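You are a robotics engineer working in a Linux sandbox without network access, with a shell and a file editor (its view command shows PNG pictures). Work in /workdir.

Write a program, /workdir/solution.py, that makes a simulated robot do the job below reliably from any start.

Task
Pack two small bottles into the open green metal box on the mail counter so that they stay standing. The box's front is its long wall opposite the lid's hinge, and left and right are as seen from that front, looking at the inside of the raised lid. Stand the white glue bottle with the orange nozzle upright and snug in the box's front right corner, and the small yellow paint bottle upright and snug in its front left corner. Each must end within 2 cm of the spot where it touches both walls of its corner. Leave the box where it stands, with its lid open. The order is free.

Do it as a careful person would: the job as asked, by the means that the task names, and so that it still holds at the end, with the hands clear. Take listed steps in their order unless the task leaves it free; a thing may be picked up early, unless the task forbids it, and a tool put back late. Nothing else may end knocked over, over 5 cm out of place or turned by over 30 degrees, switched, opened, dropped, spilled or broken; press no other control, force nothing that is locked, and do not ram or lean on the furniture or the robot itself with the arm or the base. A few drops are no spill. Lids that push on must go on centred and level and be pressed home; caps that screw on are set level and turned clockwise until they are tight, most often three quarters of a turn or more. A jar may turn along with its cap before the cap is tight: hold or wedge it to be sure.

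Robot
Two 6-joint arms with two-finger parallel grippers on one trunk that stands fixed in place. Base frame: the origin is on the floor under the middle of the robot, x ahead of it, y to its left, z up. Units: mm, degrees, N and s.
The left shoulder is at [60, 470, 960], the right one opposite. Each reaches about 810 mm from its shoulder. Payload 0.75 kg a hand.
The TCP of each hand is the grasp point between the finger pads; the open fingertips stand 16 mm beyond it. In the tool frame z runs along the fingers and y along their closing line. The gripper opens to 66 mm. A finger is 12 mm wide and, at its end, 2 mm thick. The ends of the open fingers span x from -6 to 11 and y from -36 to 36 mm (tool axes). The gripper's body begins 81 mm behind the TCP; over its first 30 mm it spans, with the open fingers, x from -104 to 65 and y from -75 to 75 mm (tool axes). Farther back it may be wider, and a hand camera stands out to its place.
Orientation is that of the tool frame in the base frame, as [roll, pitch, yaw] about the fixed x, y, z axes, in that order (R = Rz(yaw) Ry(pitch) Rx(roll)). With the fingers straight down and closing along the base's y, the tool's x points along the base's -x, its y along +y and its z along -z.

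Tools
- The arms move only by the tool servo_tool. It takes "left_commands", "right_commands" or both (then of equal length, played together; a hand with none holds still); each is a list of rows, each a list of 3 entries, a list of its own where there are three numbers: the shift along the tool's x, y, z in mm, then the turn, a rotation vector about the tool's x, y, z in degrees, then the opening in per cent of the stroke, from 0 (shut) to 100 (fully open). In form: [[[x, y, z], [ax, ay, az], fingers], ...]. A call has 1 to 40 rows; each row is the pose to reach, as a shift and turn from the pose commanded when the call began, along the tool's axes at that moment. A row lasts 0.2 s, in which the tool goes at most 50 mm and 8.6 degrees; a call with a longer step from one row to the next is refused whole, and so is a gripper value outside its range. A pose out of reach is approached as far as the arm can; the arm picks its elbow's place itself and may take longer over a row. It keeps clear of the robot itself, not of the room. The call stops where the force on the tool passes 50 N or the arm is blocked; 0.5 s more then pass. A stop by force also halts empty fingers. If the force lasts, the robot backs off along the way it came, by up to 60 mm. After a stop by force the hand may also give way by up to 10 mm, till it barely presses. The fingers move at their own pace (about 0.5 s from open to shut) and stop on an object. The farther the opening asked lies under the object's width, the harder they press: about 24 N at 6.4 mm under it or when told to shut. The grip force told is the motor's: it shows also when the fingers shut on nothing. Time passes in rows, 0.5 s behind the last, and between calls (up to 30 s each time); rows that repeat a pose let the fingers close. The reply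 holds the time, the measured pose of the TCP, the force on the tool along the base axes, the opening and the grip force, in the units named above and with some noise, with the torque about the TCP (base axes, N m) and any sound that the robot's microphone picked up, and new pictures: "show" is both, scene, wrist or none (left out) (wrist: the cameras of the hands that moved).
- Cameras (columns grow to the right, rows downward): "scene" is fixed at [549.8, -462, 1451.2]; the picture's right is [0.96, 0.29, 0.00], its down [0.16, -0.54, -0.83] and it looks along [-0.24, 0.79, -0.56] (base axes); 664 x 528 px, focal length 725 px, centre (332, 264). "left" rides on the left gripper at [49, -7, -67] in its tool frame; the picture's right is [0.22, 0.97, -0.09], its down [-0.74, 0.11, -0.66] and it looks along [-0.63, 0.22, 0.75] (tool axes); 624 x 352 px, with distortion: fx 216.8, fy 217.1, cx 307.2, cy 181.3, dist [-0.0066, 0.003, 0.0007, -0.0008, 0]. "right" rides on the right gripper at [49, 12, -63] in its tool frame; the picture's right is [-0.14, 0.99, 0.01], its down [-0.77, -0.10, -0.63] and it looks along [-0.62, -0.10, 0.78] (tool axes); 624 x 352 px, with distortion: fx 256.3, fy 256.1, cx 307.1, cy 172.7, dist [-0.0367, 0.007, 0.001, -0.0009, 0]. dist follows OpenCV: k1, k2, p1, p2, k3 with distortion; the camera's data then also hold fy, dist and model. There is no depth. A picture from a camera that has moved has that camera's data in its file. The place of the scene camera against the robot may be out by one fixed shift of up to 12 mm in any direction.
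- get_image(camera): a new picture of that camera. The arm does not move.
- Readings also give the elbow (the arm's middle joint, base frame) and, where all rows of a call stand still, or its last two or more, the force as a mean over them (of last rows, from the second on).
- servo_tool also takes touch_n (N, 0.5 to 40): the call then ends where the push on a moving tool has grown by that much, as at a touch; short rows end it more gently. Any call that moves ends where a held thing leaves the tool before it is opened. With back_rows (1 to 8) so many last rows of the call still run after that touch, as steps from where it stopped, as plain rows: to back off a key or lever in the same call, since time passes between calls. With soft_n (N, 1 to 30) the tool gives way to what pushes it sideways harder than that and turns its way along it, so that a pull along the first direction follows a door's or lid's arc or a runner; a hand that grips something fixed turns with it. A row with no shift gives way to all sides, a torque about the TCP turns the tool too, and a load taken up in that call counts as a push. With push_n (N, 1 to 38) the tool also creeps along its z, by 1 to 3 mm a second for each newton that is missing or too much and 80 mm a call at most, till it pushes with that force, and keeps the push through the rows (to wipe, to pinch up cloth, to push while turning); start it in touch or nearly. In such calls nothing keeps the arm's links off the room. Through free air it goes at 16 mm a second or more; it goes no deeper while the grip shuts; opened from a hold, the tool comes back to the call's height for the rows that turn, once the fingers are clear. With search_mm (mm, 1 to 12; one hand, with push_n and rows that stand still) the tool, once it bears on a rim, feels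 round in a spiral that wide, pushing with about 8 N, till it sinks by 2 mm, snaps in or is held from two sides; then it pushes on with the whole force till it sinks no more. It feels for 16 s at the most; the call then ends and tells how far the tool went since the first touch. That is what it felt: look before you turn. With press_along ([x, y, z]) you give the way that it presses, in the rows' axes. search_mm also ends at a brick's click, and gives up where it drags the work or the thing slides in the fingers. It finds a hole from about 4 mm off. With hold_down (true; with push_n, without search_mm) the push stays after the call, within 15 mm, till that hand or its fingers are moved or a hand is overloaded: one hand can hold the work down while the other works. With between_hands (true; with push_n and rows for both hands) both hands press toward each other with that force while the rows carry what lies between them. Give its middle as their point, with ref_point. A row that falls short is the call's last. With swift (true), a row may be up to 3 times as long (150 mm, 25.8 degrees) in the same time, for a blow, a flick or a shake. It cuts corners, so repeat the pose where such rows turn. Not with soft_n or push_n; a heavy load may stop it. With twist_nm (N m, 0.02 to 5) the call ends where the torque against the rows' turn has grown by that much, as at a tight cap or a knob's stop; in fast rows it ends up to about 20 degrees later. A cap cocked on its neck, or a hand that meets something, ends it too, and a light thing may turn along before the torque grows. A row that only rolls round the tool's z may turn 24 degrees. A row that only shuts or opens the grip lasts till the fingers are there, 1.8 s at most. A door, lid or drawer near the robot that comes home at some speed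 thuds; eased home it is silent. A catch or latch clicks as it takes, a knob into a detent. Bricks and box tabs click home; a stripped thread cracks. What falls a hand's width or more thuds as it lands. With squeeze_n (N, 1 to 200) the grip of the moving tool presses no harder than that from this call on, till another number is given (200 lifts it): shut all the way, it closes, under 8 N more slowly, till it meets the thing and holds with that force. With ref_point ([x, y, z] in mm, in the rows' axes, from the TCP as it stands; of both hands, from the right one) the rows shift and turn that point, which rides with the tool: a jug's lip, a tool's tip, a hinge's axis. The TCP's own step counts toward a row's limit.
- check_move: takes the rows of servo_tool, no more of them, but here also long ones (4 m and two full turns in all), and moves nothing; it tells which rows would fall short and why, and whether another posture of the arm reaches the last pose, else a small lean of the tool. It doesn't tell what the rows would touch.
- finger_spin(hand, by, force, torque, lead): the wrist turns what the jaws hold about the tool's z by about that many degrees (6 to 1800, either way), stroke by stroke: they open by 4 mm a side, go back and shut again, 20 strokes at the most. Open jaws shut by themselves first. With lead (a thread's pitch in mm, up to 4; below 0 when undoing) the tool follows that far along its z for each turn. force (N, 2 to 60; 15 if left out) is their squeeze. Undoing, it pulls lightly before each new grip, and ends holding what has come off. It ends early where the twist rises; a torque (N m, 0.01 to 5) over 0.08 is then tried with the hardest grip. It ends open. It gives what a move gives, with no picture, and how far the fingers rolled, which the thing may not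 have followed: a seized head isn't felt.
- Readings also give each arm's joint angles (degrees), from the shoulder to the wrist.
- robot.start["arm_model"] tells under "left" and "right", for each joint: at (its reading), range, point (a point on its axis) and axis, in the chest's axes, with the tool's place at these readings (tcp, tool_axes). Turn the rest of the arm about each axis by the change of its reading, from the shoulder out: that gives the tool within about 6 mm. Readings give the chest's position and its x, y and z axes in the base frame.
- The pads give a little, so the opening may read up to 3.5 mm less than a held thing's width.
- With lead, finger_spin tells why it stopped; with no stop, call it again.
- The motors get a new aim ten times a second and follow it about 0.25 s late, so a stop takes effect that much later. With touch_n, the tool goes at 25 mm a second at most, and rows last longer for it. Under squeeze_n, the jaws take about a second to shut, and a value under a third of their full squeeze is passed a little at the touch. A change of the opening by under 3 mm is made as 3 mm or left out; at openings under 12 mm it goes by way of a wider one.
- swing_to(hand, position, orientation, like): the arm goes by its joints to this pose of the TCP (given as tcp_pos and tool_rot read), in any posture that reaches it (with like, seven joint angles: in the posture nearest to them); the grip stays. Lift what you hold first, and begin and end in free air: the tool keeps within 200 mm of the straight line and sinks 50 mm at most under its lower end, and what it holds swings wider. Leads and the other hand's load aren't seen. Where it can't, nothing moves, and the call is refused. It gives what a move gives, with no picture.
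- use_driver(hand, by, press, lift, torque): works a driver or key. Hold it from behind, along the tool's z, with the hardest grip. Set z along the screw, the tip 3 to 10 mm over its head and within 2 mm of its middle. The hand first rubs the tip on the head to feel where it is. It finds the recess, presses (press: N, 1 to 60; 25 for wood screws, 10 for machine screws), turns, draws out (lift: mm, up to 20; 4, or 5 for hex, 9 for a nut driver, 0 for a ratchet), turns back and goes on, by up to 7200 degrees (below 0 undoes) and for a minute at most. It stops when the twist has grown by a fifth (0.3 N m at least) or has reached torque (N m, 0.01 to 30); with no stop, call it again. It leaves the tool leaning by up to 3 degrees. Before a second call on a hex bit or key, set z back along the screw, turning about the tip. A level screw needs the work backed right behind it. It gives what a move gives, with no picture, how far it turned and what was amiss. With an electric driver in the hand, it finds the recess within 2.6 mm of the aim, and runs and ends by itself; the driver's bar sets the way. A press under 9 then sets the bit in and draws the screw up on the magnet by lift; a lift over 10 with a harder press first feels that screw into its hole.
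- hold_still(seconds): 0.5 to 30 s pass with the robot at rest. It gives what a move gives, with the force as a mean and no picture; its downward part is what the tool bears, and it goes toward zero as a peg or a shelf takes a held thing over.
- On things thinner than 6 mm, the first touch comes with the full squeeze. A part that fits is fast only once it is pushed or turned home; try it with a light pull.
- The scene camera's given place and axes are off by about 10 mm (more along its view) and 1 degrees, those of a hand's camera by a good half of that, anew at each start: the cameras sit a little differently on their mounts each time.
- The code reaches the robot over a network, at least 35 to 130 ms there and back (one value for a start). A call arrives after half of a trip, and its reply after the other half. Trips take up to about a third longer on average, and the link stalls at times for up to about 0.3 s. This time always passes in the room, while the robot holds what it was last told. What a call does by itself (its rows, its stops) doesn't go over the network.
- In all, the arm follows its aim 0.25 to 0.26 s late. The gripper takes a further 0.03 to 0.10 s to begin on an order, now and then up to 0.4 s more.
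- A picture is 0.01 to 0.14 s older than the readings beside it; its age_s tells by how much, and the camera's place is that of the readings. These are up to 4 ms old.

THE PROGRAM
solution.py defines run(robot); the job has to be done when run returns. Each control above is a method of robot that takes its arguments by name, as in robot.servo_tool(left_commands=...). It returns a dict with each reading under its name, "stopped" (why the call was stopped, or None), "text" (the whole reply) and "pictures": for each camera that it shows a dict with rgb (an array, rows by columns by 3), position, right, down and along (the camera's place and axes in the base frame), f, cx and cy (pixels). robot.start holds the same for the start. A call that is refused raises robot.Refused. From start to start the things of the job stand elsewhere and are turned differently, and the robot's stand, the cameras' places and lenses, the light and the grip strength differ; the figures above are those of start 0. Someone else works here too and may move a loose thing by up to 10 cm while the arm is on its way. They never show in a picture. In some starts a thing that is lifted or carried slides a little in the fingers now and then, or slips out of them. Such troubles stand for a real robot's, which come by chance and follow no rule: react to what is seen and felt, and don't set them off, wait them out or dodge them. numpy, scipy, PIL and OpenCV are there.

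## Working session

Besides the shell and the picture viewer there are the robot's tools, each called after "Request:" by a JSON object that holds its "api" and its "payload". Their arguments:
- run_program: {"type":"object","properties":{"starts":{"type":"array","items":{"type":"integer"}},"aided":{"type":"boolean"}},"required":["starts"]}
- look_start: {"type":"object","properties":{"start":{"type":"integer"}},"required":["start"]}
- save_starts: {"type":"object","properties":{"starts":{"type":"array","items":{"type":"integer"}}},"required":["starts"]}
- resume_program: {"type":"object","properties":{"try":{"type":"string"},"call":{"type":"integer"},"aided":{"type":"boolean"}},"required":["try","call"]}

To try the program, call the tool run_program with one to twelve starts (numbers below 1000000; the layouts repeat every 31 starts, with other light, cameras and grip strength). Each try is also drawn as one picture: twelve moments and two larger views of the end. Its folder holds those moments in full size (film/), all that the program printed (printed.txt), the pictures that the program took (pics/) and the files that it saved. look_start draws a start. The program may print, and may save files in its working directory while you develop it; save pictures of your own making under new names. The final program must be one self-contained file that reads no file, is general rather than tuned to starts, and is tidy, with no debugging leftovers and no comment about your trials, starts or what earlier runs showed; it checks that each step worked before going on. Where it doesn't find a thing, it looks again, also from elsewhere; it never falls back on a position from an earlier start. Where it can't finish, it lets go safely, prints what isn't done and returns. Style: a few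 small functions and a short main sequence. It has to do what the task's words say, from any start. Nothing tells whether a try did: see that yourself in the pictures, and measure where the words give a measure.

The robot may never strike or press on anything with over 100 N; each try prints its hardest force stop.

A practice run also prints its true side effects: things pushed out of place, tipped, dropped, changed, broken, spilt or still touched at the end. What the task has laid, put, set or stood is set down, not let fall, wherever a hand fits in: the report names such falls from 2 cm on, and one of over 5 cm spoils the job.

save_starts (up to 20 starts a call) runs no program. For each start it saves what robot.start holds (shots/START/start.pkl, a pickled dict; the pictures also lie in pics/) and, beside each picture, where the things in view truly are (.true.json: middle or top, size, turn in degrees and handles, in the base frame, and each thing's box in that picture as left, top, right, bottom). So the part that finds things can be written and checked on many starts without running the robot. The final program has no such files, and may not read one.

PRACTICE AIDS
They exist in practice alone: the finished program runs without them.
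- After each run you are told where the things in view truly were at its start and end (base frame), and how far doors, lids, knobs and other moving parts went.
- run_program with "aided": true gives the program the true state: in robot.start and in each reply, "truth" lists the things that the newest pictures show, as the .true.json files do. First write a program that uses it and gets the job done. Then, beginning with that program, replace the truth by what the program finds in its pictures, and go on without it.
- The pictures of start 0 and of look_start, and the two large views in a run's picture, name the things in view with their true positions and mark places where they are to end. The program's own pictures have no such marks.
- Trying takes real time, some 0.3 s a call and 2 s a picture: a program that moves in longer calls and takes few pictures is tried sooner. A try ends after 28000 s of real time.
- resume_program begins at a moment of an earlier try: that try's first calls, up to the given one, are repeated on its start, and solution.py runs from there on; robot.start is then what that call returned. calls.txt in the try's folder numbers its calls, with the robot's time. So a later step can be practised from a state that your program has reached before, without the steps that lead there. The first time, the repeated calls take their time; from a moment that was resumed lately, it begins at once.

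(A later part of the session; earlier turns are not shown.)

Request:
{"api": "run_program", "payload": {"starts": [113,114,115,116,117,118], "aided": true}}

```text
start 113: the program ran to its end; ended at 634 s after 437 calls; force stops 0; side effects: glue bottle tipped; picture: runs/010_start113/film.png
truly, at the start (base frame, mm): glue bottle middle [563.0, -54.0, 931.0], turned 160.0 degrees; cash box inside top [556.0, 179.0, 864.0], turned -91.0 degrees; acrylic paint bottle middle [513.0, -135.0, 910.0], turned 7.0 degrees; cash box middle [556.0, 179.0, 896.0], turned -91.0 degrees; cash box lid middle [670.0, 177.0, 1015.0], turned to 105.0 degrees (shut 0.0, open 105.0); tape roll middle [578.0, 437.0, 873.0], turned -32.0 degrees; label maker switch middle [556.0, -354.0, 893.0], slid to 0.0 (shut 0.0, open 16.0); label maker Z key middle [574.0, -353.0, 889.0], slid to -0.0 (shut 0.0, open 3.0)
truly, at the end (base frame, mm): glue bottle middle [627.0, -8.0, 886.0], turned 111.0 degrees; cash box inside top [556.0, 179.0, 864.0], turned -91.0 degrees; acrylic paint bottle middle [504.0, 273.0, 913.0], turned -37.0 degrees; label maker print key middle [544.0, -496.0, 889.0], slid to -0.0 (shut 0.0, open 3.0); label maker clear key middle [547.0, -478.0, 889.0], slid to -0.0 (shut 0.0, open 3.0); label maker M key middle [555.0, -457.0, 889.0], slid to -0.0 (shut 0.0, open 3.0); label maker L key middle [569.0, -489.0, 889.0], slid to -0.0 (shut 0.0, open 3.0); label maker N key middle [558.0, -439.0, 889.0], slid to -0.0 (shut 0.0, open 3.0); label maker K key middle [572.0, -472.0, 889.0], slid to -0.0 (shut 0.0, open 3.0); label maker B key middle [561.0, -422.0, 889.0], slid to -0.0 (shut 0.0, open 3.0); label maker J key middle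 [575.0, -454.0, 889.0], slid to -0.0 (shut 0.0, open 3.0); label maker P key middle [586.0, -504.0, 889.0], slid to -0.0 (shut 0.0, open 3.0); label maker O key middle [590.0, -487.0, 889.0], slid to -0.0 (shut 0.0, open 3.0); label maker V key middle [564.0, -405.0, 889.0], slid to -0.0 (shut 0.0, open 3.0); label maker H key middle [579.0, -437.0, 889.0], slid to -0.0 (shut 0.0, open 3.0); label maker I key middle [593.0, -469.0, 889.0], slid to -0.0 (shut 0.0, open 3.0)
truly, parts that move: cash box lid turns from 0 (shut) to 105 (open) degrees: 105 at the start, 105 to 105 on the way, 105 at the end; label maker switch slides from 0 (shut) to 16 (open) mm: 0 at the start, 0 to 0 on the way, 0 at the end; label maker Z key slides from 0 (shut) to 3 (open) mm: -0 at the start, -0 to -0 on the way, -0 at the end; label maker print key slides from 0 (shut) to 3 (open) mm: -0 at the start, -0 to -0 on the way, -0 at the end; label maker clear key slides from 0 (shut) to 3 (open) mm: -0 at the start, -0 to -0 on the way, -0 at the end; label maker M key slides from 0 (shut) to 3 (open) mm: -0 at the start, -0 to -0 on the way, -0 at the end; label maker L key slides from 0 (shut) to 3 (open) mm: -0 at the start, -0 to -0 on the way, -0 at the end; label maker N key slides from 0 (shut) to 3 (open) mm: -0 at the start, -0 to -0 on the way, -0 at the end
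Setback with the paint bottle: the paint bottle has left the fingers
Setback with the glue bottle: the glue bottle has left the fingers
Setback with the glue bottle: the fingers do not sit well on the glue bottle
Setback with the glue bottle: the fingers do not sit well on the glue bottle
Setback with the glue bottle: the fingers do not sit well on the glue bottle
Setback with the glue bottle: the fingers do not sit well on the glue bottle
Setback with the glue bottle: the fingers do not sit well on the glue bottle
Setback with the glue bottle: the fingers do not sit well on the glue bottle
Setback with the glue bottle: the fingers do not sit well on the glue bottle
Setback with the glue bottle: the fingers do not sit well on the glue bottle
Setback with the glue bottle: the fingers do not sit well on the glue bottle
Setback with the glue bottle: the glue bottle is not where it was
Setback with the glue bottle: the glue bottle is not where it was
Not done: the glue bottle does not stand in its corner.

start 114: the program ran to its end; ended at 433 s after 306 calls; force stops 0; side effects: none; picture: runs/010_start114/film.png
truly, at the start (base frame, mm): glue bottle middle [612.0, -83.0, 921.0], turned -39.0 degrees; cash box inside top [620.0, 128.0, 854.0], turned -97.0 degrees; acrylic paint bottle middle [548.0, -177.0, 900.0], turned -179.0 degrees; cash box middle [620.0, 128.0, 886.0], turned -97.0 degrees; cash box lid middle [733.0, 115.0, 1005.0], turned to 105.0 degrees (shut 0.0, open 105.0); tape roll middle [694.0, 381.0, 863.0], turned -129.0 degrees
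truly, at the end (base frame, mm): glue bottle middle [560.0, 43.0, 924.0], turned -18.0 degrees; acrylic paint bottle middle [574.0, 229.0, 903.0], turned -110.0 degrees; label maker clear key middle [605.0, -559.0, 878.0], slid to -0.0 (shut 0.0, open 3.0); label maker print key middle [607.0, -578.0, 878.0], slid to -0.0 (shut 0.0, open 3.0)
truly, parts that move: cash box lid turns from 0 (shut) to 105 (open) degrees: 105 at the start, 105 to 105 on the way, 105 at the end; label maker switch slides from 0 (shut) to 16 (open) mm: 0 at the start, 0 to 0 on the way, 0 at the end; label maker C key slides from 0 (shut) to 3 (open) mm: -0 at the start, -0 to -0 on the way, -0 at the end; label maker Z key slides from 0 (shut) to 3 (open) mm: -0 at the start, -0 to -0 on the way, -0 at the end; label maker F key slides from 0 (shut) to 3 (open) mm: -0 at the start, -0 to -0 on the way, -0 at the end; label maker clear key slides from 0 (shut) to 3 (open) mm: -0 at the start, -0 to -0 on the way, -0 at the end; label maker V key slides from 0 (shut) to 3 (open) mm: -0 at the start, -0 to -0 on the way, -0 at the end; label maker X key slides from 0 (shut) to 3 (open) mm: -0 at the start, -0 to -0 on the way, -0 at the end
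Setback with the paint bottle: the paint bottle has left the fingers
Setback with the paint bottle: stopped in row 9 (right hand): the held thing left the tool; the commanded pose is now the measured one

start 115: the program ran to its end; ended at 337 s after 250 calls; force stops 0; side effects: none; picture: runs/010_start115/film.png
truly, at the start (base frame, mm): glue bottle middle [613.0, 8.0, 930.0], turned 175.0 degrees; cash box inside top [581.0, 243.0, 863.0], turned -90.0 degrees; acrylic paint bottle middle [567.0, -59.0, 909.0], turned -106.0 degrees; cash box middle [581.0, 243.0, 895.0], turned -90.0 degrees; cash box lid middle [695.0, 242.0, 1014.0], turned to 105.0 degrees (shut 0.0, open 105.0); tape roll middle [610.0, 500.0, 872.0], turned -82.0 degrees; label maker A key middle [606.0, -283.0, 887.0], slid to -0.0 (shut 0.0, open 3.0); label maker Q key middle [627.0, -279.0, 887.0], slid to -0.0 (shut 0.0, open 3.0)
truly, at the end (base frame, mm): 
truly, parts that move: cash box lid turns from 0 (shut) to 105 (open) degrees: 105 at the start, 105 to 105 on the way, 105 at the end; label maker A key slides from 0 (shut) to 3 (open) mm: -0 at the start, -0 to -0 on the way, -0 at the end; label maker Q key slides from 0 (shut) to 3 (open) mm: -0 at the start, -0 to -0 on the way, -0 at the end; label maker N key slides from 0 (shut) to 3 (open) mm: -0 at the start, -0 to -0 on the way, -0 at the end; label maker J key slides from 0 (shut) to 3 (open) mm: -0 at the start, -0 to -0 on the way, -0 at the end; label maker O key slides from 0 (shut) to 3 (open) mm: -0 at the start, -0 to -0 on the way, -0 at the end; label maker switch slides from 0 (shut) to 16 (open) mm: 0 at the start, 0 to 0 on the way, 0 at the end; label maker Z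 key slides from 0 (shut) to 3 (open) mm: -0 at the start, -0 to -0 on the way, -0 at the end
Setback with the paint bottle: the paint bottle has left the fingers
Setback with the paint bottle: the paint bottle is not where it was
Setback with the paint bottle: stopped in row 8 (right hand): the held thing left the tool; the commanded pose is now the measured one

start 116: the program ran to its end; ended at 674 s after 402 calls; force stops 0; side effects: glue bottle tipped; picture: runs/010_start116/film.png
truly, at the start (base frame, mm): glue bottle middle [633.0, 4.0, 925.0], turned -158.0 degrees; cash box inside top [584.0, 225.0, 857.0], turned -87.0 degrees; acrylic paint bottle middle [576.0, -101.0, 904.0], turned -117.0 degrees; cash box middle [584.0, 225.0, 890.0], turned -87.0 degrees; cash box lid middle [697.0, 232.0, 1008.0], turned to 105.0 degrees (shut 0.0, open 105.0); label maker switch middle [622.0, -308.0, 887.0], slid to 0.0 (shut 0.0, open 16.0)
truly, at the end (base frame, mm): glue bottle middle [678.0, 13.0, 880.0], turned -24.0 degrees; cash box inside top [584.0, 225.0, 857.0], turned -86.0 degrees; acrylic paint bottle middle [515.0, 316.0, 907.0], turned -28.0 degrees; tape roll middle [545.0, 498.0, 867.0], turned -61.0 degrees; outgoing parcel middle [565.0, 675.0, 925.0], turned -83.0 degrees
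truly, parts that move: cash box lid turns from 0 (shut) to 105 (open) degrees: 105 at the start, 105 to 105 on the way, 105 at the end; label maker switch slides from 0 (shut) to 16 (open) mm: 0 at the start, 0 to 0 on the way, 0 at the end; label maker Q key slides from 0 (shut) to 3 (open) mm: -0 at the start, -0 to -0 on the way, -0 at the end; sealer arm turns from 0 (shut) to 16 (open) degrees: -0 at the start, -0 to -0 on the way, -0 at the end; laminator switch slides from 0 (shut) to 16 (open) mm: 0 at the start, 0 to 0 on the way, 0 at the end; label maker Z key slides from 0 (shut) to 3 (open) mm: -0 at the start, -0 to -0 on the way, -0 at the end; label maker X key slides from 0 (shut) to 3 (open) mm: -0 at the start, -0 to -0 on the way, -0 at the end; label maker C key slides from 0 (shut) to 3 (open) mm: -0 at the start, -0 to -0 on the way, -0 at the end
Setback with the paint bottle: the paint bottle has left the fingers
Setback with the glue bottle: the glue bottle has left the fingers
Setback with the glue bottle: the glue bottle is not where it was
Setback with the glue bottle: the glue bottle is not where it was
Setback with the glue bottle: the glue bottle is not where it was
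Setback with the glue bottle: the glue bottle is not where it was
Setback with the glue bottle: the glue bottle is not where it was
Setback with the glue bottle: the glue bottle is not where it was
Setback with the glue bottle: the glue bottle is not where it was
Setback with the glue bottle: the glue bottle is not where it was
Setback with the glue bottle: the glue bottle is not where it was
Setback with the glue bottle: the glue bottle is not where it was
Setback with the glue bottle: the glue bottle is not where it was
Not done: the glue bottle does not stand in its corner.

start 117: the program ran to its end; ended at 192 s after 126 calls; force stops 0; side effects: none; picture: runs/010_start117/film.png
truly, at the start (base frame, mm): glue bottle middle [555.0, 6.0, 923.0], turned 49.0 degrees; cash box inside top [548.0, 207.0, 855.0], turned -88.0 degrees; acrylic paint bottle middle [543.0, -106.0, 902.0], turned 165.0 degrees; cash box middle [548.0, 207.0, 888.0], turned -88.0 degrees; cash box lid middle [661.0, 211.0, 1006.0], turned to 105.0 degrees (shut 0.0, open 105.0); label maker switch middle [527.0, -344.0, 885.0], slid to 0.0 (shut 0.0, open 16.0); label maker Z key middle [545.0, -338.0, 880.0], slid to -0.0 (shut 0.0, open 3.0); label maker A key middle [564.0, -329.0, 880.0], slid to -0.0 (shut 0.0, open 3.0); label maker X key middle [547.0, -355.0, 880.0], slid to -0.0 (shut 0.0, open 3.0); label maker Q key middle [583.0, -321.0, 880.0], slid to -0.0 (shut 0.0, open 3.0); label maker S key middle [566.0, -347.0, 880.0], slid to -0.0 (shut 0.0, open 3.0)
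truly, at the end (base frame, mm): glue bottle middle [504.0, 115.0, 926.0], turned -17.0 degrees; cash box inside top [549.0, 204.0, 855.0], turned -87.0 degrees; acrylic paint bottle middle [485.0, 298.0, 905.0], turned 87.0 degrees; label maker print key middle [559.0, -483.0, 880.0], slid to -0.0 (shut 0.0, open 3.0); label maker clear key middle [557.0, -464.0, 880.0], slid to -0.0 (shut 0.0, open 3.0); label maker M key middle [557.0, -442.0, 880.0], slid to -0.0 (shut 0.0, open 3.0); label maker N key middle [555.0, -425.0, 880.0], slid to -0.0 (shut 0.0, open 3.0); label maker B key middle [553.0, -407.0, 880.0], slid to -0.0 (shut 0.0, open 3.0); tape roll middle [570.0, 459.0, 865.0], turned -85.0 degrees; label maker V key middle [551.0, -390.0, 880.0], slid to -0.0 (shut 0.0, open 3.0); label maker switch middle [527.0, -344.0, 885.0], slid to 0.0 (shut 0.0, open 16.0); label maker L key middle [581.0, -468.0, 880.0], slid to -0.0 (shut 0.0, open 3.0); label maker K key middle [579.0, -451.0, 880.0], slid to -0.0 (shut 0.0, open 3.0); label maker J key middle [577.0, -434.0, 880.0], slid to -0.0 (shut 0.0, open 3.0); label maker C key middle [549.0, -373.0, 880.0], slid to -0.0 (shut 0.0, open 3.0); label maker H key middle [574.0, -416.0, 880.0], slid to -0.0 (shut 0.0, open 3.0)
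truly, parts that move: cash box lid turns from 0 (shut) to 105 (open) degrees: 105 at the start, 105 to 105 on the way, 105 at the end; label maker switch slides from 0 (shut) to 16 (open) mm: 0 at the start, 0 to 0 on the way, 0 at the end; label maker Z key slides from 0 (shut) to 3 (open) mm: -0 at the start, -0 to -0 on the way, -0 at the end; label maker A key slides from 0 (shut) to 3 (open) mm: -0 at the start, -0 to -0 on the way, -0 at the end; label maker X key slides from 0 (shut) to 3 (open) mm: -0 at the start, -0 to -0 on the way, -0 at the end; label maker Q key slides from 0 (shut) to 3 (open) mm: -0 at the start, -0 to -0 on the way, -0 at the end; label maker S key slides from 0 (shut) to 3 (open) mm: -0 at the start, -0 to -0 on the way, -0 at the end; label maker print key slides from 0 (shut) to 3 (open) mm: -0 at the start, -0 to -0 on the way, -0 at the end
Setback with the glue bottle: the glue bottle has left the fingers

start 118: the program ran to its end; ended at 502 s after 339 calls; force stops 0; side effects: none; picture: runs/010_start118/film.png
truly, at the start (base frame, mm): glue bottle middle [682.0, -114.0, 929.0], turned -112.0 degrees; cash box inside top [625.0, 105.0, 861.0], turned -83.0 degrees; acrylic paint bottle middle [667.0, -222.0, 908.0], turned 51.0 degrees; cash box middle [625.0, 105.0, 894.0], turned -83.0 degrees; cash box lid middle [738.0, 118.0, 1012.0], turned to 105.0 degrees (shut 0.0, open 105.0); tape roll middle [632.0, 371.0, 871.0], turned -96.0 degrees
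truly, at the end (base frame, mm): glue bottle middle [587.0, 15.0, 932.0], turned -104.0 degrees; cash box inside top [625.0, 105.0, 861.0], turned -83.0 degrees; acrylic paint bottle middle [555.0, 192.0, 911.0], turned -46.0 degrees; outgoing parcel middle [581.0, 553.0, 904.0], turned -79.0 degrees
truly, parts that move: cash box lid turns from 0 (shut) to 105 (open) degrees: 105 at the start, 105 to 105 on the way, 105 at the end; label maker clear key slides from 0 (shut) to 3 (open) mm: -0 at the start, -0 to -0 on the way, -0 at the end; sealer arm turns from 0 (shut) to 16 (open) degrees: -0 at the start, -0 to -0 on the way, -0 at the end; laminator switch slides from 0 (shut) to 16 (open) mm: 0 at the start, 0 to 0 on the way, 0 at the end; label maker Q key slides from 0 (shut) to 3 (open) mm: -0 at the start, -0 to -0 on the way, -0 at the end; label maker W key slides from 0 (shut) to 3 (open) mm: -0 at the start, -0 to -0 on the way, -0 at the end; label maker switch slides from 0 (shut) to 16 (open) mm: 0 at the start, 0 to 0 on the way, 0 at the end; label maker Z key slides from 0 (shut) to 3 (open) mm: -0 at the start, -0 to -0 on the way, -0 at the end
Setback with the paint bottle: the paint bottle has left the fingers
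Setback with the paint bottle: stopped in row 11 (right hand): the held thing left the tool; the commanded pose is now the measured one
Setback with the paint bottle: there is no room or reach for the hand at the paint bottle
Setback with the paint bottle: there is no room or reach for the hand at the paint bottle
Setback with the paint bottle: there is no room or reach for the hand at the paint bottle
Setback with the paint bottle: there is no room or reach for the hand at the paint bottle
Setback with the paint bottle: stopped in row 1 (left hand): the held thing left the tool; the commanded pose is now the measured one
```

```bash
cd /workdir && ls && wc -l parts/*.py && cat parts/a_geom.py parts/b_vision.py
```

```text
__pycache__
build.sh
dev
old
parts
pics
runs
shots
solution.py
start0
  134 parts/a_geom.py
  273 parts/b_vision.py
  142 parts/c_arm.py
  162 parts/d_plan.py
  293 parts/e_main.py
 1004 total
"""Stand the paint and the glue bottle in the front corners of the open green box.

Lengths are in mm, angles in degrees, and poses are 4 x 4 matrices in the base frame.
The box's frame lies under its middle, with x toward the hinge and y to the left.
A bottle's frame lies in the middle of its base, with z along its axis.
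"""
from dataclasses import dataclass
from itertools import product

import cv2
import numpy as np
from numpy.linalg import inv, norm
from scipy.ndimage import gaussian_filter, map_coordinates
from scipy.spatial.transform import Rotation

X, Y, Z = np.eye(3)


class Mishap(Exception):
    """A step did not work out."""


# ---------------------------------------------------------------- geometry

def shift(offset):
    offset = np.asarray(offset, float)
    pose = np.tile(np.eye(4), offset.shape[:-1] + (1, 1))
    pose[..., :3, 3] = offset
    return pose


def turn(axis, angle=1.0):
    vectors = np.multiply.outer(angle, axis)
    pose = shift(0 * vectors)
    rotations = Rotation.from_rotvec(vectors.reshape(-1, 3), degrees=True)
    pose[..., :3, :3] = rotations.as_matrix().reshape(vectors.shape + (3,))
    return pose


def place(pose):
    return pose[..., :3, 3]


def rotation_vector(pose):
    return Rotation.from_matrix(pose[..., :3, :3]).as_rotvec(degrees=True)


def apply(pose, points):
    return points @ np.swapaxes(pose[..., :3, :3], -1, -2) + place(pose)[..., None, :]


def unit(vectors):
    return vectors / (norm(vectors, axis=-1, keepdims=True) + 1e-9)


def grid(*axes):
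    return np.array(list(product(*axes)), float)


def lean(pose):
    return np.degrees(np.arccos(np.clip(pose[..., 2, 2], -1, 1)))


RING = turn(Z, np.arange(0, 360, 15.0))[:, :3, 0]


# ---------------------------------------------------------------- the box and the bottles

HALF_DEPTH, HALF_WIDTH, RIM, WALL, FLOOR = 85.0, 120.0, 70.0, 2.5, 2.5
LID_THICKNESS, LID_HALF_WIDTH, LID_LENGTH = 6.5, 121.5, 172.5
LID = shift([HALF_DEPTH + 4, 0, RIM + 3]) @ turn(Y, 15)
UPRIGHT = 14.0      # a free bottle that seems to lean by less than this stands on its base


@dataclass(eq=False)
class Bottle:
    name: str
    side: int       # +1 goes to the left corner, -1 to the right one
    colour: str     # the colour that tells it apart
    mark: float     # the height at which that colour shows best
    grips: list     # heights at which it can be pinched, the best first
    profile: list   # (height, radius, colour from there up)
    pose: np.ndarray = None

    def radius(self, height=0.0):
        return np.interp(height, *zip(*[row[:2] for row in self.profile]))

    @property
    def height(self):
        return self.profile[-1][0]

    def bands(self):
        """The surface in rings of even width: height, radius, normal (outward, upward) and colour of each."""
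        corners = [(0, 0, self.profile[0][2]), *self.profile, (self.height, 0, None)]
        rings = []
        for (*low, colour), (*high, _) in zip(corners, corners[1:]):
            rise, widening = unit(np.subtract(high, low))
            count = max(round(norm(np.subtract(high, low)) / 7), 1)
            rings += [(*middle, rise, -widening, colour) for middle in np.linspace(low, high, 2 * count + 1)[1::2]]
        return map(np.array, zip(*rings))


def the_bottles():
    paint = Bottle("paint bottle", side=+1, colour="yellow", mark=70.0, grips=[89.5, 56, 22], profile=[
        (0, 17.5, "yellow"), (17.5, 17.5, "white"), (60.8, 17.5, "yellow"), (69.7, 17.3, "yellow"),
        (81.4, 11.7, "white"), (98, 11.7, "white")])
    glue = Bottle("glue bottle", side=-1, colour="orange", mark=108.0, grips=[108, 66, 25], profile=[
        (0, 26.0, "white"), (85, 26.0, "white"), (100, 11.7, "orange"), (113.8, 11.7, "orange"),
        (118.3, 5.8, "orange"), (140, 2.9, "orange")])
    return [paint, glue]


def corner_spot(bottle, gap):
    """The bottle's pose in the box's frame when it stands in its corner, that far from both walls."""
    inset = WALL + bottle.radius() + gap
    return shift([inset - HALF_DEPTH, bottle.side * (HALF_WIDTH - inset), FLOOR])


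def distance_to_box(box, points):
    """How far points lie from the box's walls and lid."""
    x, y, z = np.moveaxis(apply(inv(box), points), -1, 0)
    across = abs(np.maximum(abs(x) - HALF_DEPTH, abs(y) - HALF_WIDTH) + WALL / 2)
    walls = np.hypot(across, np.maximum(z - RIM + WALL / 2, 0)) - WALL / 2
    lid_size = np.array([LID_THICKNESS, LID_HALF_WIDTH, LID_LENGTH / 2])
    beyond = abs(apply(inv(box @ LID), points) - lid_size * Z) - lid_size
    return np.minimum(walls, norm(np.maximum(beyond, 0), axis=-1))


def distance_to_bottle(bottle, points):
    x, y, z = np.moveaxis(apply(inv(bottle.pose), points), -1, 0)
    along = np.clip(z, 0, bottle.height)
    return np.hypot(np.maximum(np.hypot(x, y) - bottle.radius(along), 0), z - along)


# ---------------------------------------------------------------- vision

def ramp(values, zero, one):
    return np.clip((values - zero) / (one - zero), 0, 1)


def sample(image, pixels, outside=0.0):
    return map_coordinates(image, [pixels[..., 1], pixels[..., 0]], order=1, cval=outside)


def colour_maps(rgb):
    """How well each pixel fits each colour (0 to 1), once the picture's cast is taken out."""
    red, green, blue = np.moveaxis(np.log(rgb + 8), -1, 0)
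    redness, yellowness, light = red - green, green - blue, rgb.mean(axis=-1)
    for reach in (0.3, 0.2, 0.12):
        grey = (np.hypot(redness, yellowness) < reach) & (light > 50) & (rgb.max(axis=-1) < 250)
        if grey.sum() > 500:
            redness -= np.median(redness[grey])
            yellowness -= np.median(yellowness[grey])
    chroma, hue = np.hypot(redness, yellowness), np.degrees(np.arctan2(yellowness, redness))
    return {
        "green": ramp(0.3 * np.minimum(yellowness, 0.35) - redness, 0.05, 0.16)
        * ramp(yellowness, -0.06, 0.04) * ramp(yellowness, 0.8, 0.6),
        "orange": ramp(redness - 0.2 * np.minimum(yellowness, 0.5), 0.33, 0.48) * ramp(yellowness, -0.15, -0.05),
        "yellow": ramp(yellowness, 0.35, 0.6) * ramp(hue, 65, 73) * ramp(hue, 110, 100),
        "wood": ramp(chroma, 0.15, 0.28) * ramp(hue, 15, 25) * ramp(hue, 92, 84),
        "white": ramp(chroma, 0.48, 0.25) * ramp(light, 45, 80),
        "dark": np.maximum(ramp(light, 100, 60) * ramp(chroma, 0.45, 0.25), ramp(light, 40, 25)),
    }


class View:
    """A picture with its camera's lens and pose, its colours and its edges."""

    def __init__(self, picture):
        self.lens = picture
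        self.pose = shift(picture["position"])
        axes = np.transpose([picture["right"], picture["down"], picture["along"]])
        self.pose[:3, :3] = Rotation.from_matrix(axes).as_matrix()
        rgb = cv2.GaussianBlur(np.float32(picture["rgb"]), (0, 0), 0.7)
        down, right = np.gradient(rgb, axis=(0, 1))
        self.colours = colour_maps(rgb)
        self.slope = 2 * np.sqrt((right**2 + down**2).sum(axis=-1))
        self.grain = gaussian_filter(((right + 1j * down)**2).sum(axis=-1), 1.0)    # twice an edge's angle
        self.clear = np.ones_like(self.slope)

    def pixels(self, points):
        """Where points of the camera's frame show in the picture."""
        lens = self.lens
        k1, k2, p1, p2, _ = lens.get("dist", np.zeros(5))
        x, y = np.moveaxis(points[..., :2] / np.maximum(points[..., 2:], 1), -1, 0)
        square = np.minimum(x * x + y * y, 3)
        scale = 1 + k1 * square + k2 * square**2
        u = x * scale + 2 * p1 * x * y + p2 * (square + 2 * x * x)
        v = y * scale + 2 * p2 * x * y + p1 * (square + 2 * y * y)
        return np.stack([lens["f"] * u + lens["cx"], lens.get("fy", lens["f"]) * v + lens["cy"]], axis=-1)

    def shows(self, colour, points, unseen=0.0):
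        return sample(self.colours[colour], self.pixels(apply(inv(self.pose), points)), unseen)

    def outline(self, corners):
        """Points round a convex part (camera frame), and their outward normals in the picture."""
        flat = corners[:, :2] / np.maximum(corners[:, 2:], 1)
        hull = corners[cv2.convexHull(np.float32(flat), returnPoints=False)[:, 0]]
        hull = np.r_[hull, hull[:1]]
        run = np.r_[0, np.cumsum(norm(np.diff(hull, axis=0), axis=1))]
        at = np.linspace(0, run[-1], int(np.clip(run[-1] / 2, 40, 200)), endpoint=False)
        points, ahead = (np.transpose([np.interp(at + step, run, axis) for axis in hull.T]) for step in (0, 0.01))
        along = unit(self.pixels(ahead) - self.pixels(points))
        return points, np.c_[along[:, 1], -along[:, 0]]

    def cover(self, model, pose):
        """Take no edges from where this model shows."""
        for corners, _ in model:
            points, _ = self.outline(apply(inv(self.pose) @ pose, corners))
            cv2.fillPoly(self.clear, [np.int32(self.pixels(points))], 0)


# A model is a list of convex parts: (corners, colour).
BOX_MODEL = [
    (grid([-HALF_DEPTH, HALF_DEPTH], [-HALF_WIDTH, HALF_WIDTH], [0, RIM]), "green"),
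    (apply(LID, grid([0, LID_THICKNESS], [-LID_HALF_WIDTH, LID_HALF_WIDTH], [0, LID_LENGTH])), "green")]


def fingers_model(gap, length):
    tip = np.array([(-1, 0, 15.3), (-1, 2, 15.3), (8.6, 0, 16), (8.6, 2, 16)])
    flare = np.array([(-0.333, 0.084, -1), (-0.333, 0.084, -1), (0.229, 0.148, -1), (0.229, 0.348, -1)])
    finger = np.r_[tip, tip + length * flare] + gap / 2 * Y
    return [(finger * [1, side, 1], "dark") for side in (-1, 1)]


def bottle_model(bottle):
    return [(np.r_[low[1] * RING + low[0] * Z, high[1] * RING + high[0] * Z], low[2])
            for low, high in zip(bottle.profile, bottle.profile[1:])]


def match_edges(view, model, pose, reach, hidden):
    """Pair the model's outline points with the nearby pixels at which their colour ends."""
    to_camera, found = inv(view.pose) @ pose, []
    steps = np.arange(-reach - 3, reach + 4)
    for corners, colour in model:
        points, normals = view.outline(apply(to_camera, corners))
        lines = view.pixels(points)[:, None] + steps[:, None] * normals[:, None]
        fits, slope, grain, clear = (sample(image, lines)
                                     for image in (view.colours[colour], view.slope, view.grain, view.clear))
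        ends = (fits[:, :-6] + fits[:, 1:-5] - fits[:, 5:-1] - fits[:, 6:]) / 2 * clear[:, :-6] * clear[:, 6:]
        askew = abs(np.angle(grain * (normals @ [[1], [-1j]])**2, deg=True)) / 2
        sharp = ramp(askew, 21, 13) * np.sqrt(slope) * (1 - 0.3 * abs(steps) / reach)
        score = ramp(ends, 0.3, 0.6) * sharp[:, 3:-3]
        row, best = np.arange(len(points)), score.argmax(axis=1) + 3
        before, peak, after = (slope[row, best + step] for step in (-1, 0, 1))
        fine = np.clip((after - before) / np.maximum(4 * peak - 2 * before - 2 * after, 1e-3), -1, 1)
        keep = score.max(axis=1) > 1.5
        if hidden:
            keep &= ~hidden(view, apply(view.pose, points), pose)
        found.append(np.c_[apply(inv(to_camera), points), lines[row, best] + fine[:, None] * normals, normals][keep])
    return np.split(np.concatenate(found), [3, 5], axis=1)


def fit(views, model, pose_for, spread, reaches, hidden=None, start=0.0):
    """Lay a model on the edges in the views, looking for them within fewer and fewer pixels.

    pose_for(values) gives the model's pose, and spread how far from zero each value is likely to be.
    Returns the fit's merit (about how many edge points agree) and the best values.
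    """
    def misses(scaled):
        pose = pose_for(scaled * spread)
        return np.concatenate([((view.pixels(apply(inv(view.pose) @ pose, points)) - pixels) * normals).sum(axis=1)
                               for view, (points, pixels, normals) in zip(views, matches)])

    scaled, each = start + np.zeros(len(spread)), np.eye(len(spread))
    for reach in reaches:
        matches = [match_edges(view, model, pose_for(scaled * spread), reach, hidden) for view in views]
        for width in reach * np.array([0.6, 0.35, 0.2]):
            miss = misses(scaled)
            slopes = np.array([misses(scaled + 1e-3 * step) - miss for step in each]) / 1e-3
            weighted = slopes * 0.2 / (1 + (miss / width)**2)**2
            scaled -= np.linalg.solve(weighted @ slopes.T + each, weighted @ miss + scaled)
    return (abs(misses(scaled)) < 1.2).sum() - scaled @ scaled, scaled * spread


def refine(views, model, guess, spread, reaches, hidden=None):
    """Fit the model by shifting it and turning it about its middle; returns the merit and the pose."""
    middle = apply(guess, np.concatenate([corners for corners, _ in model])).mean(axis=0)

    def pose_for(values):
        return shift(middle + values[:3]) @ turn(values[3:]) @ shift(-middle) @ guess

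    merit, values = fit(views, model, pose_for, spread, reaches, hidden)
    return merit, pose_for(values)


def best_of(results, enough):
    """Of (merit, thing) pairs, the best thing; None if its merit is not enough."""
    return max([(enough, None), *results], key=lambda result: result[0])[1]


def distinct_best(poses, scores, apart, count):
    """The best-scoring poses, no two of them alike."""
    marks, chosen = apply(poses, 100 * np.eye(3)), []
    while len(chosen) < count and scores.max(initial=0) > 0:
        chosen.append(scores.argmax())
        scores = scores * (norm(marks - marks[chosen[-1]], axis=-1).max(axis=-1) > apart)
    return poses[chosen]


def box_guesses(view, height):
    """Poses of the box, over all that the arms can reach, that cover the most green in the view."""
    face = grid(np.linspace(-1, 1, 5), np.linspace(-1, 1, 7), [0]) * [HALF_DEPTH - 4, HALF_WIDTH - 4, 0]
    surface = np.r_[face + 4 * Z, face + (RIM - 4) * Z, apply(LID, face[:, ::-1] + LID_LENGTH / 2 * Z)]
    places = grid(np.arange(330, 820, 12), np.arange(-450, 600, 12), [height])
    places = places[view.shows("green", places[:, None] + surface[::4]).mean(axis=1) > 0.2]
    poses = (shift(places)[:, None] @ turn(Z, np.arange(-30, 31, 5.0))).reshape(-1, 4, 4)
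    points = apply(poses, surface)
    cover = (view.shows("green", points, unseen=0.5) - 0.45) / norm(points - place(view.pose), axis=-1)**2
    return distinct_best(poses, cover.sum(axis=1), apart=22, count=16)


def find_box(view, guesses, spread, enough=70):
    return best_of((refine([view], BOX_MODEL, guess, spread, (16, 12, 8, 5, 3, 3)) for guess in guesses), enough)


def find_tool(view, tool, gap):
    """The tool's pose as its open fingers show it in the hand's own view; or None."""
    guesses = tool @ shift(grid([-10, -5, 0, 5, 10], [-7, 0, 7], [-4, 4]))
    return best_of((refine([view], fingers_model(gap, 36), guess, [8, 8, 8, 0.4, 0.4, 0.4], (14, 8, 5, 3, 3))
                    for guess in guesses), enough=45)


def behind_box(view, box, points):
    """Which points the box's walls or lid hide from the camera."""
    hidden = np.zeros(points.shape[:-1], bool)
    sheets = [(LID, LID_HALF_WIDTH, LID_LENGTH)]
    for angle, out, half in ((0, HALF_DEPTH, HALF_WIDTH), (90, HALF_WIDTH, HALF_DEPTH)):
        sheets += [(turn(Z, angle) @ shift(side * out * X), half, RIM) for side in (-1, 1)]
    for sheet, half, height in sheets:
        eye, there = place(inv(box @ sheet) @ view.pose), apply(inv(box @ sheet), points)
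        crossing = there + (eye - there) * there[..., :1] / (there[..., :1] - eye[0] + 1e-9)
        hidden |= ((there[..., 0] * eye[0] < 0) & (abs(crossing[..., 1]) < half)
                   & (crossing[..., 2] > 0) & (crossing[..., 2] < height))
    return hidden


def likeness(view, box, bottle, poses):
    """How much the view looks as if the bottle had each pose: up to about 1, and 0 where it can't tell."""
    heights, radii, facing_out, facing_up, colours = bottle.bands()
    middles, axis = apply(poses, np.outer(heights, Z)), poses[:, None, :3, 2]
    sight = unit(place(view.pose) - middles)
    side, steepness = unit(np.cross(axis, sight)), (axis * sight).sum(axis=-1)
    front = np.cross(side, axis)
    area = radii * np.maximum(facing_out * np.sqrt(1 - steepness**2) + facing_up * steepness, 0)
    on = np.array([middles + radii[:, None] * (u * side + v * front) for u, v in ((-0.7, 0.7), (0, 1), (0.7, 0.7))])
    off = np.array([middles + u * (1.1 * bottle.radius(heights)[:, None] + 3) * side for u in (-1, 1)])
    score = 0
    for colour, weight in ((bottle.colour, 1.1), ("white", 0.7)):
        which = colours == colour
        points = on[:, :, which]
        fits, beside = view.shows(colour, points), view.shows(colour, off[:, :, which]).mean(axis=0)
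        seen = ~behind_box(view, box, points) * np.maximum(1 - view.shows("dark", points, unseen=1), fits)
        gain = (seen * (fits * (1 - 0.6 * beside) - 0.4)).mean(axis=0)
        score += weight * (gain * area[:, which]).sum(axis=1) / radii[which].sum()
    return score


def find_bottle(views, box, bottle, poses, spread, enough):
    """The bottle's pose, fitted from its last one and the likeliest of those given; None if it isn't seen."""
    def score(candidates):
        return sum(likeness(view, box, bottle, candidates) for view in views)

    def hidden(view, points, pose):
        sight = points + unit(place(view.pose) - points) * np.array([4, 10, 20, 35])[:, None, None]
        x, y, z = np.moveaxis(apply(inv(pose), sight), -1, 0)
        in_itself = (np.hypot(x, y) < bottle.radius(z) - 1) & (z > 0) & (z < bottle.height)
        return in_itself.any(axis=0) | behind_box(view, box, points - 3 * Z)

    def fitted(guess):
        scale = max(view.lens["f"] / norm(place(guess) - place(view.pose)) for view in views)
        reaches = [max(2, round(scale * length)) for length in (6, 4, 3, 2, 1.5)]
        merit, pose = refine(views, bottle_model(bottle), guess, spread, reaches, hidden)
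        return score(pose[None])[0] + merit / 200 - 0.2 * (lean(pose) > UPRIGHT), pose

    scores = np.concatenate([score(some) for some in np.array_split(poses, len(poses) // 2000 + 1)])
    guesses = [guess for kind in (lean(poses) <= UPRIGHT, lean(poses) > UPRIGHT)
               for guess in distinct_best(poses, scores * kind, apart=12, count=4)]
    return best_of(map(fitted, guesses + [bottle.pose] * (bottle.pose is not None)), enough)


def poses_on_counter(views, box, bottle):
    """Poses, standing, lying or leaning on the box, that put the bottle's colour where it shows."""
    marks = apply(box, grid(np.arange(-130, 200, 5), np.arange(-560, 260, 5), [1]))
    heights, poses = np.linspace(bottle.radius(), bottle.height, 12), []
    for angle in (0, 25, 40, 55, 70, 90):
        rise = bottle.mark * np.cos(np.radians(angle)) + bottle.radius() * np.sin(np.radians(angle))
        patches = marks[:, None] + rise * Z + 0.9 * bottle.radius(bottle.mark) * RING[::3]
        points = marks[sum(view.shows(bottle.colour, patches).mean(axis=1) for view in views) > 0.3] + rise * Z
        turns = turn(Z, np.arange(0, 360, 12.0 if angle else 360)) @ turn(Y, angle) @ shift(-bottle.mark * Z)
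        some = (shift(points)[:, None] @ turns).reshape(-1, 4, 4)
        room = (distance_to_box(box, apply(some, np.outer(heights, Z))) - bottle.radius(heights)).min(axis=1)
        poses.append(some[(room > -12) & ((room < 6) | (angle in (0, 90)))])
    return np.concatenate(poses)


def poses_near(bottle):
    steps = np.arange(-24, 25, 4)
    return shift(grid(steps, steps, steps[3:-3])) @ bottle.pose


def poses_in_fingers(bottle, pads):
    """Poses to which a held bottle may have slid or swung."""
    slides = shift(grid(np.arange(-15, 22, 3), [0], np.arange(-15, 22, 3)))
    return pads @ (slides[:, None] @ turn(Y, np.arange(-90, 91, 10.0))).reshape(-1, 4, 4) @ inv(pads) @ bottle.pose
```

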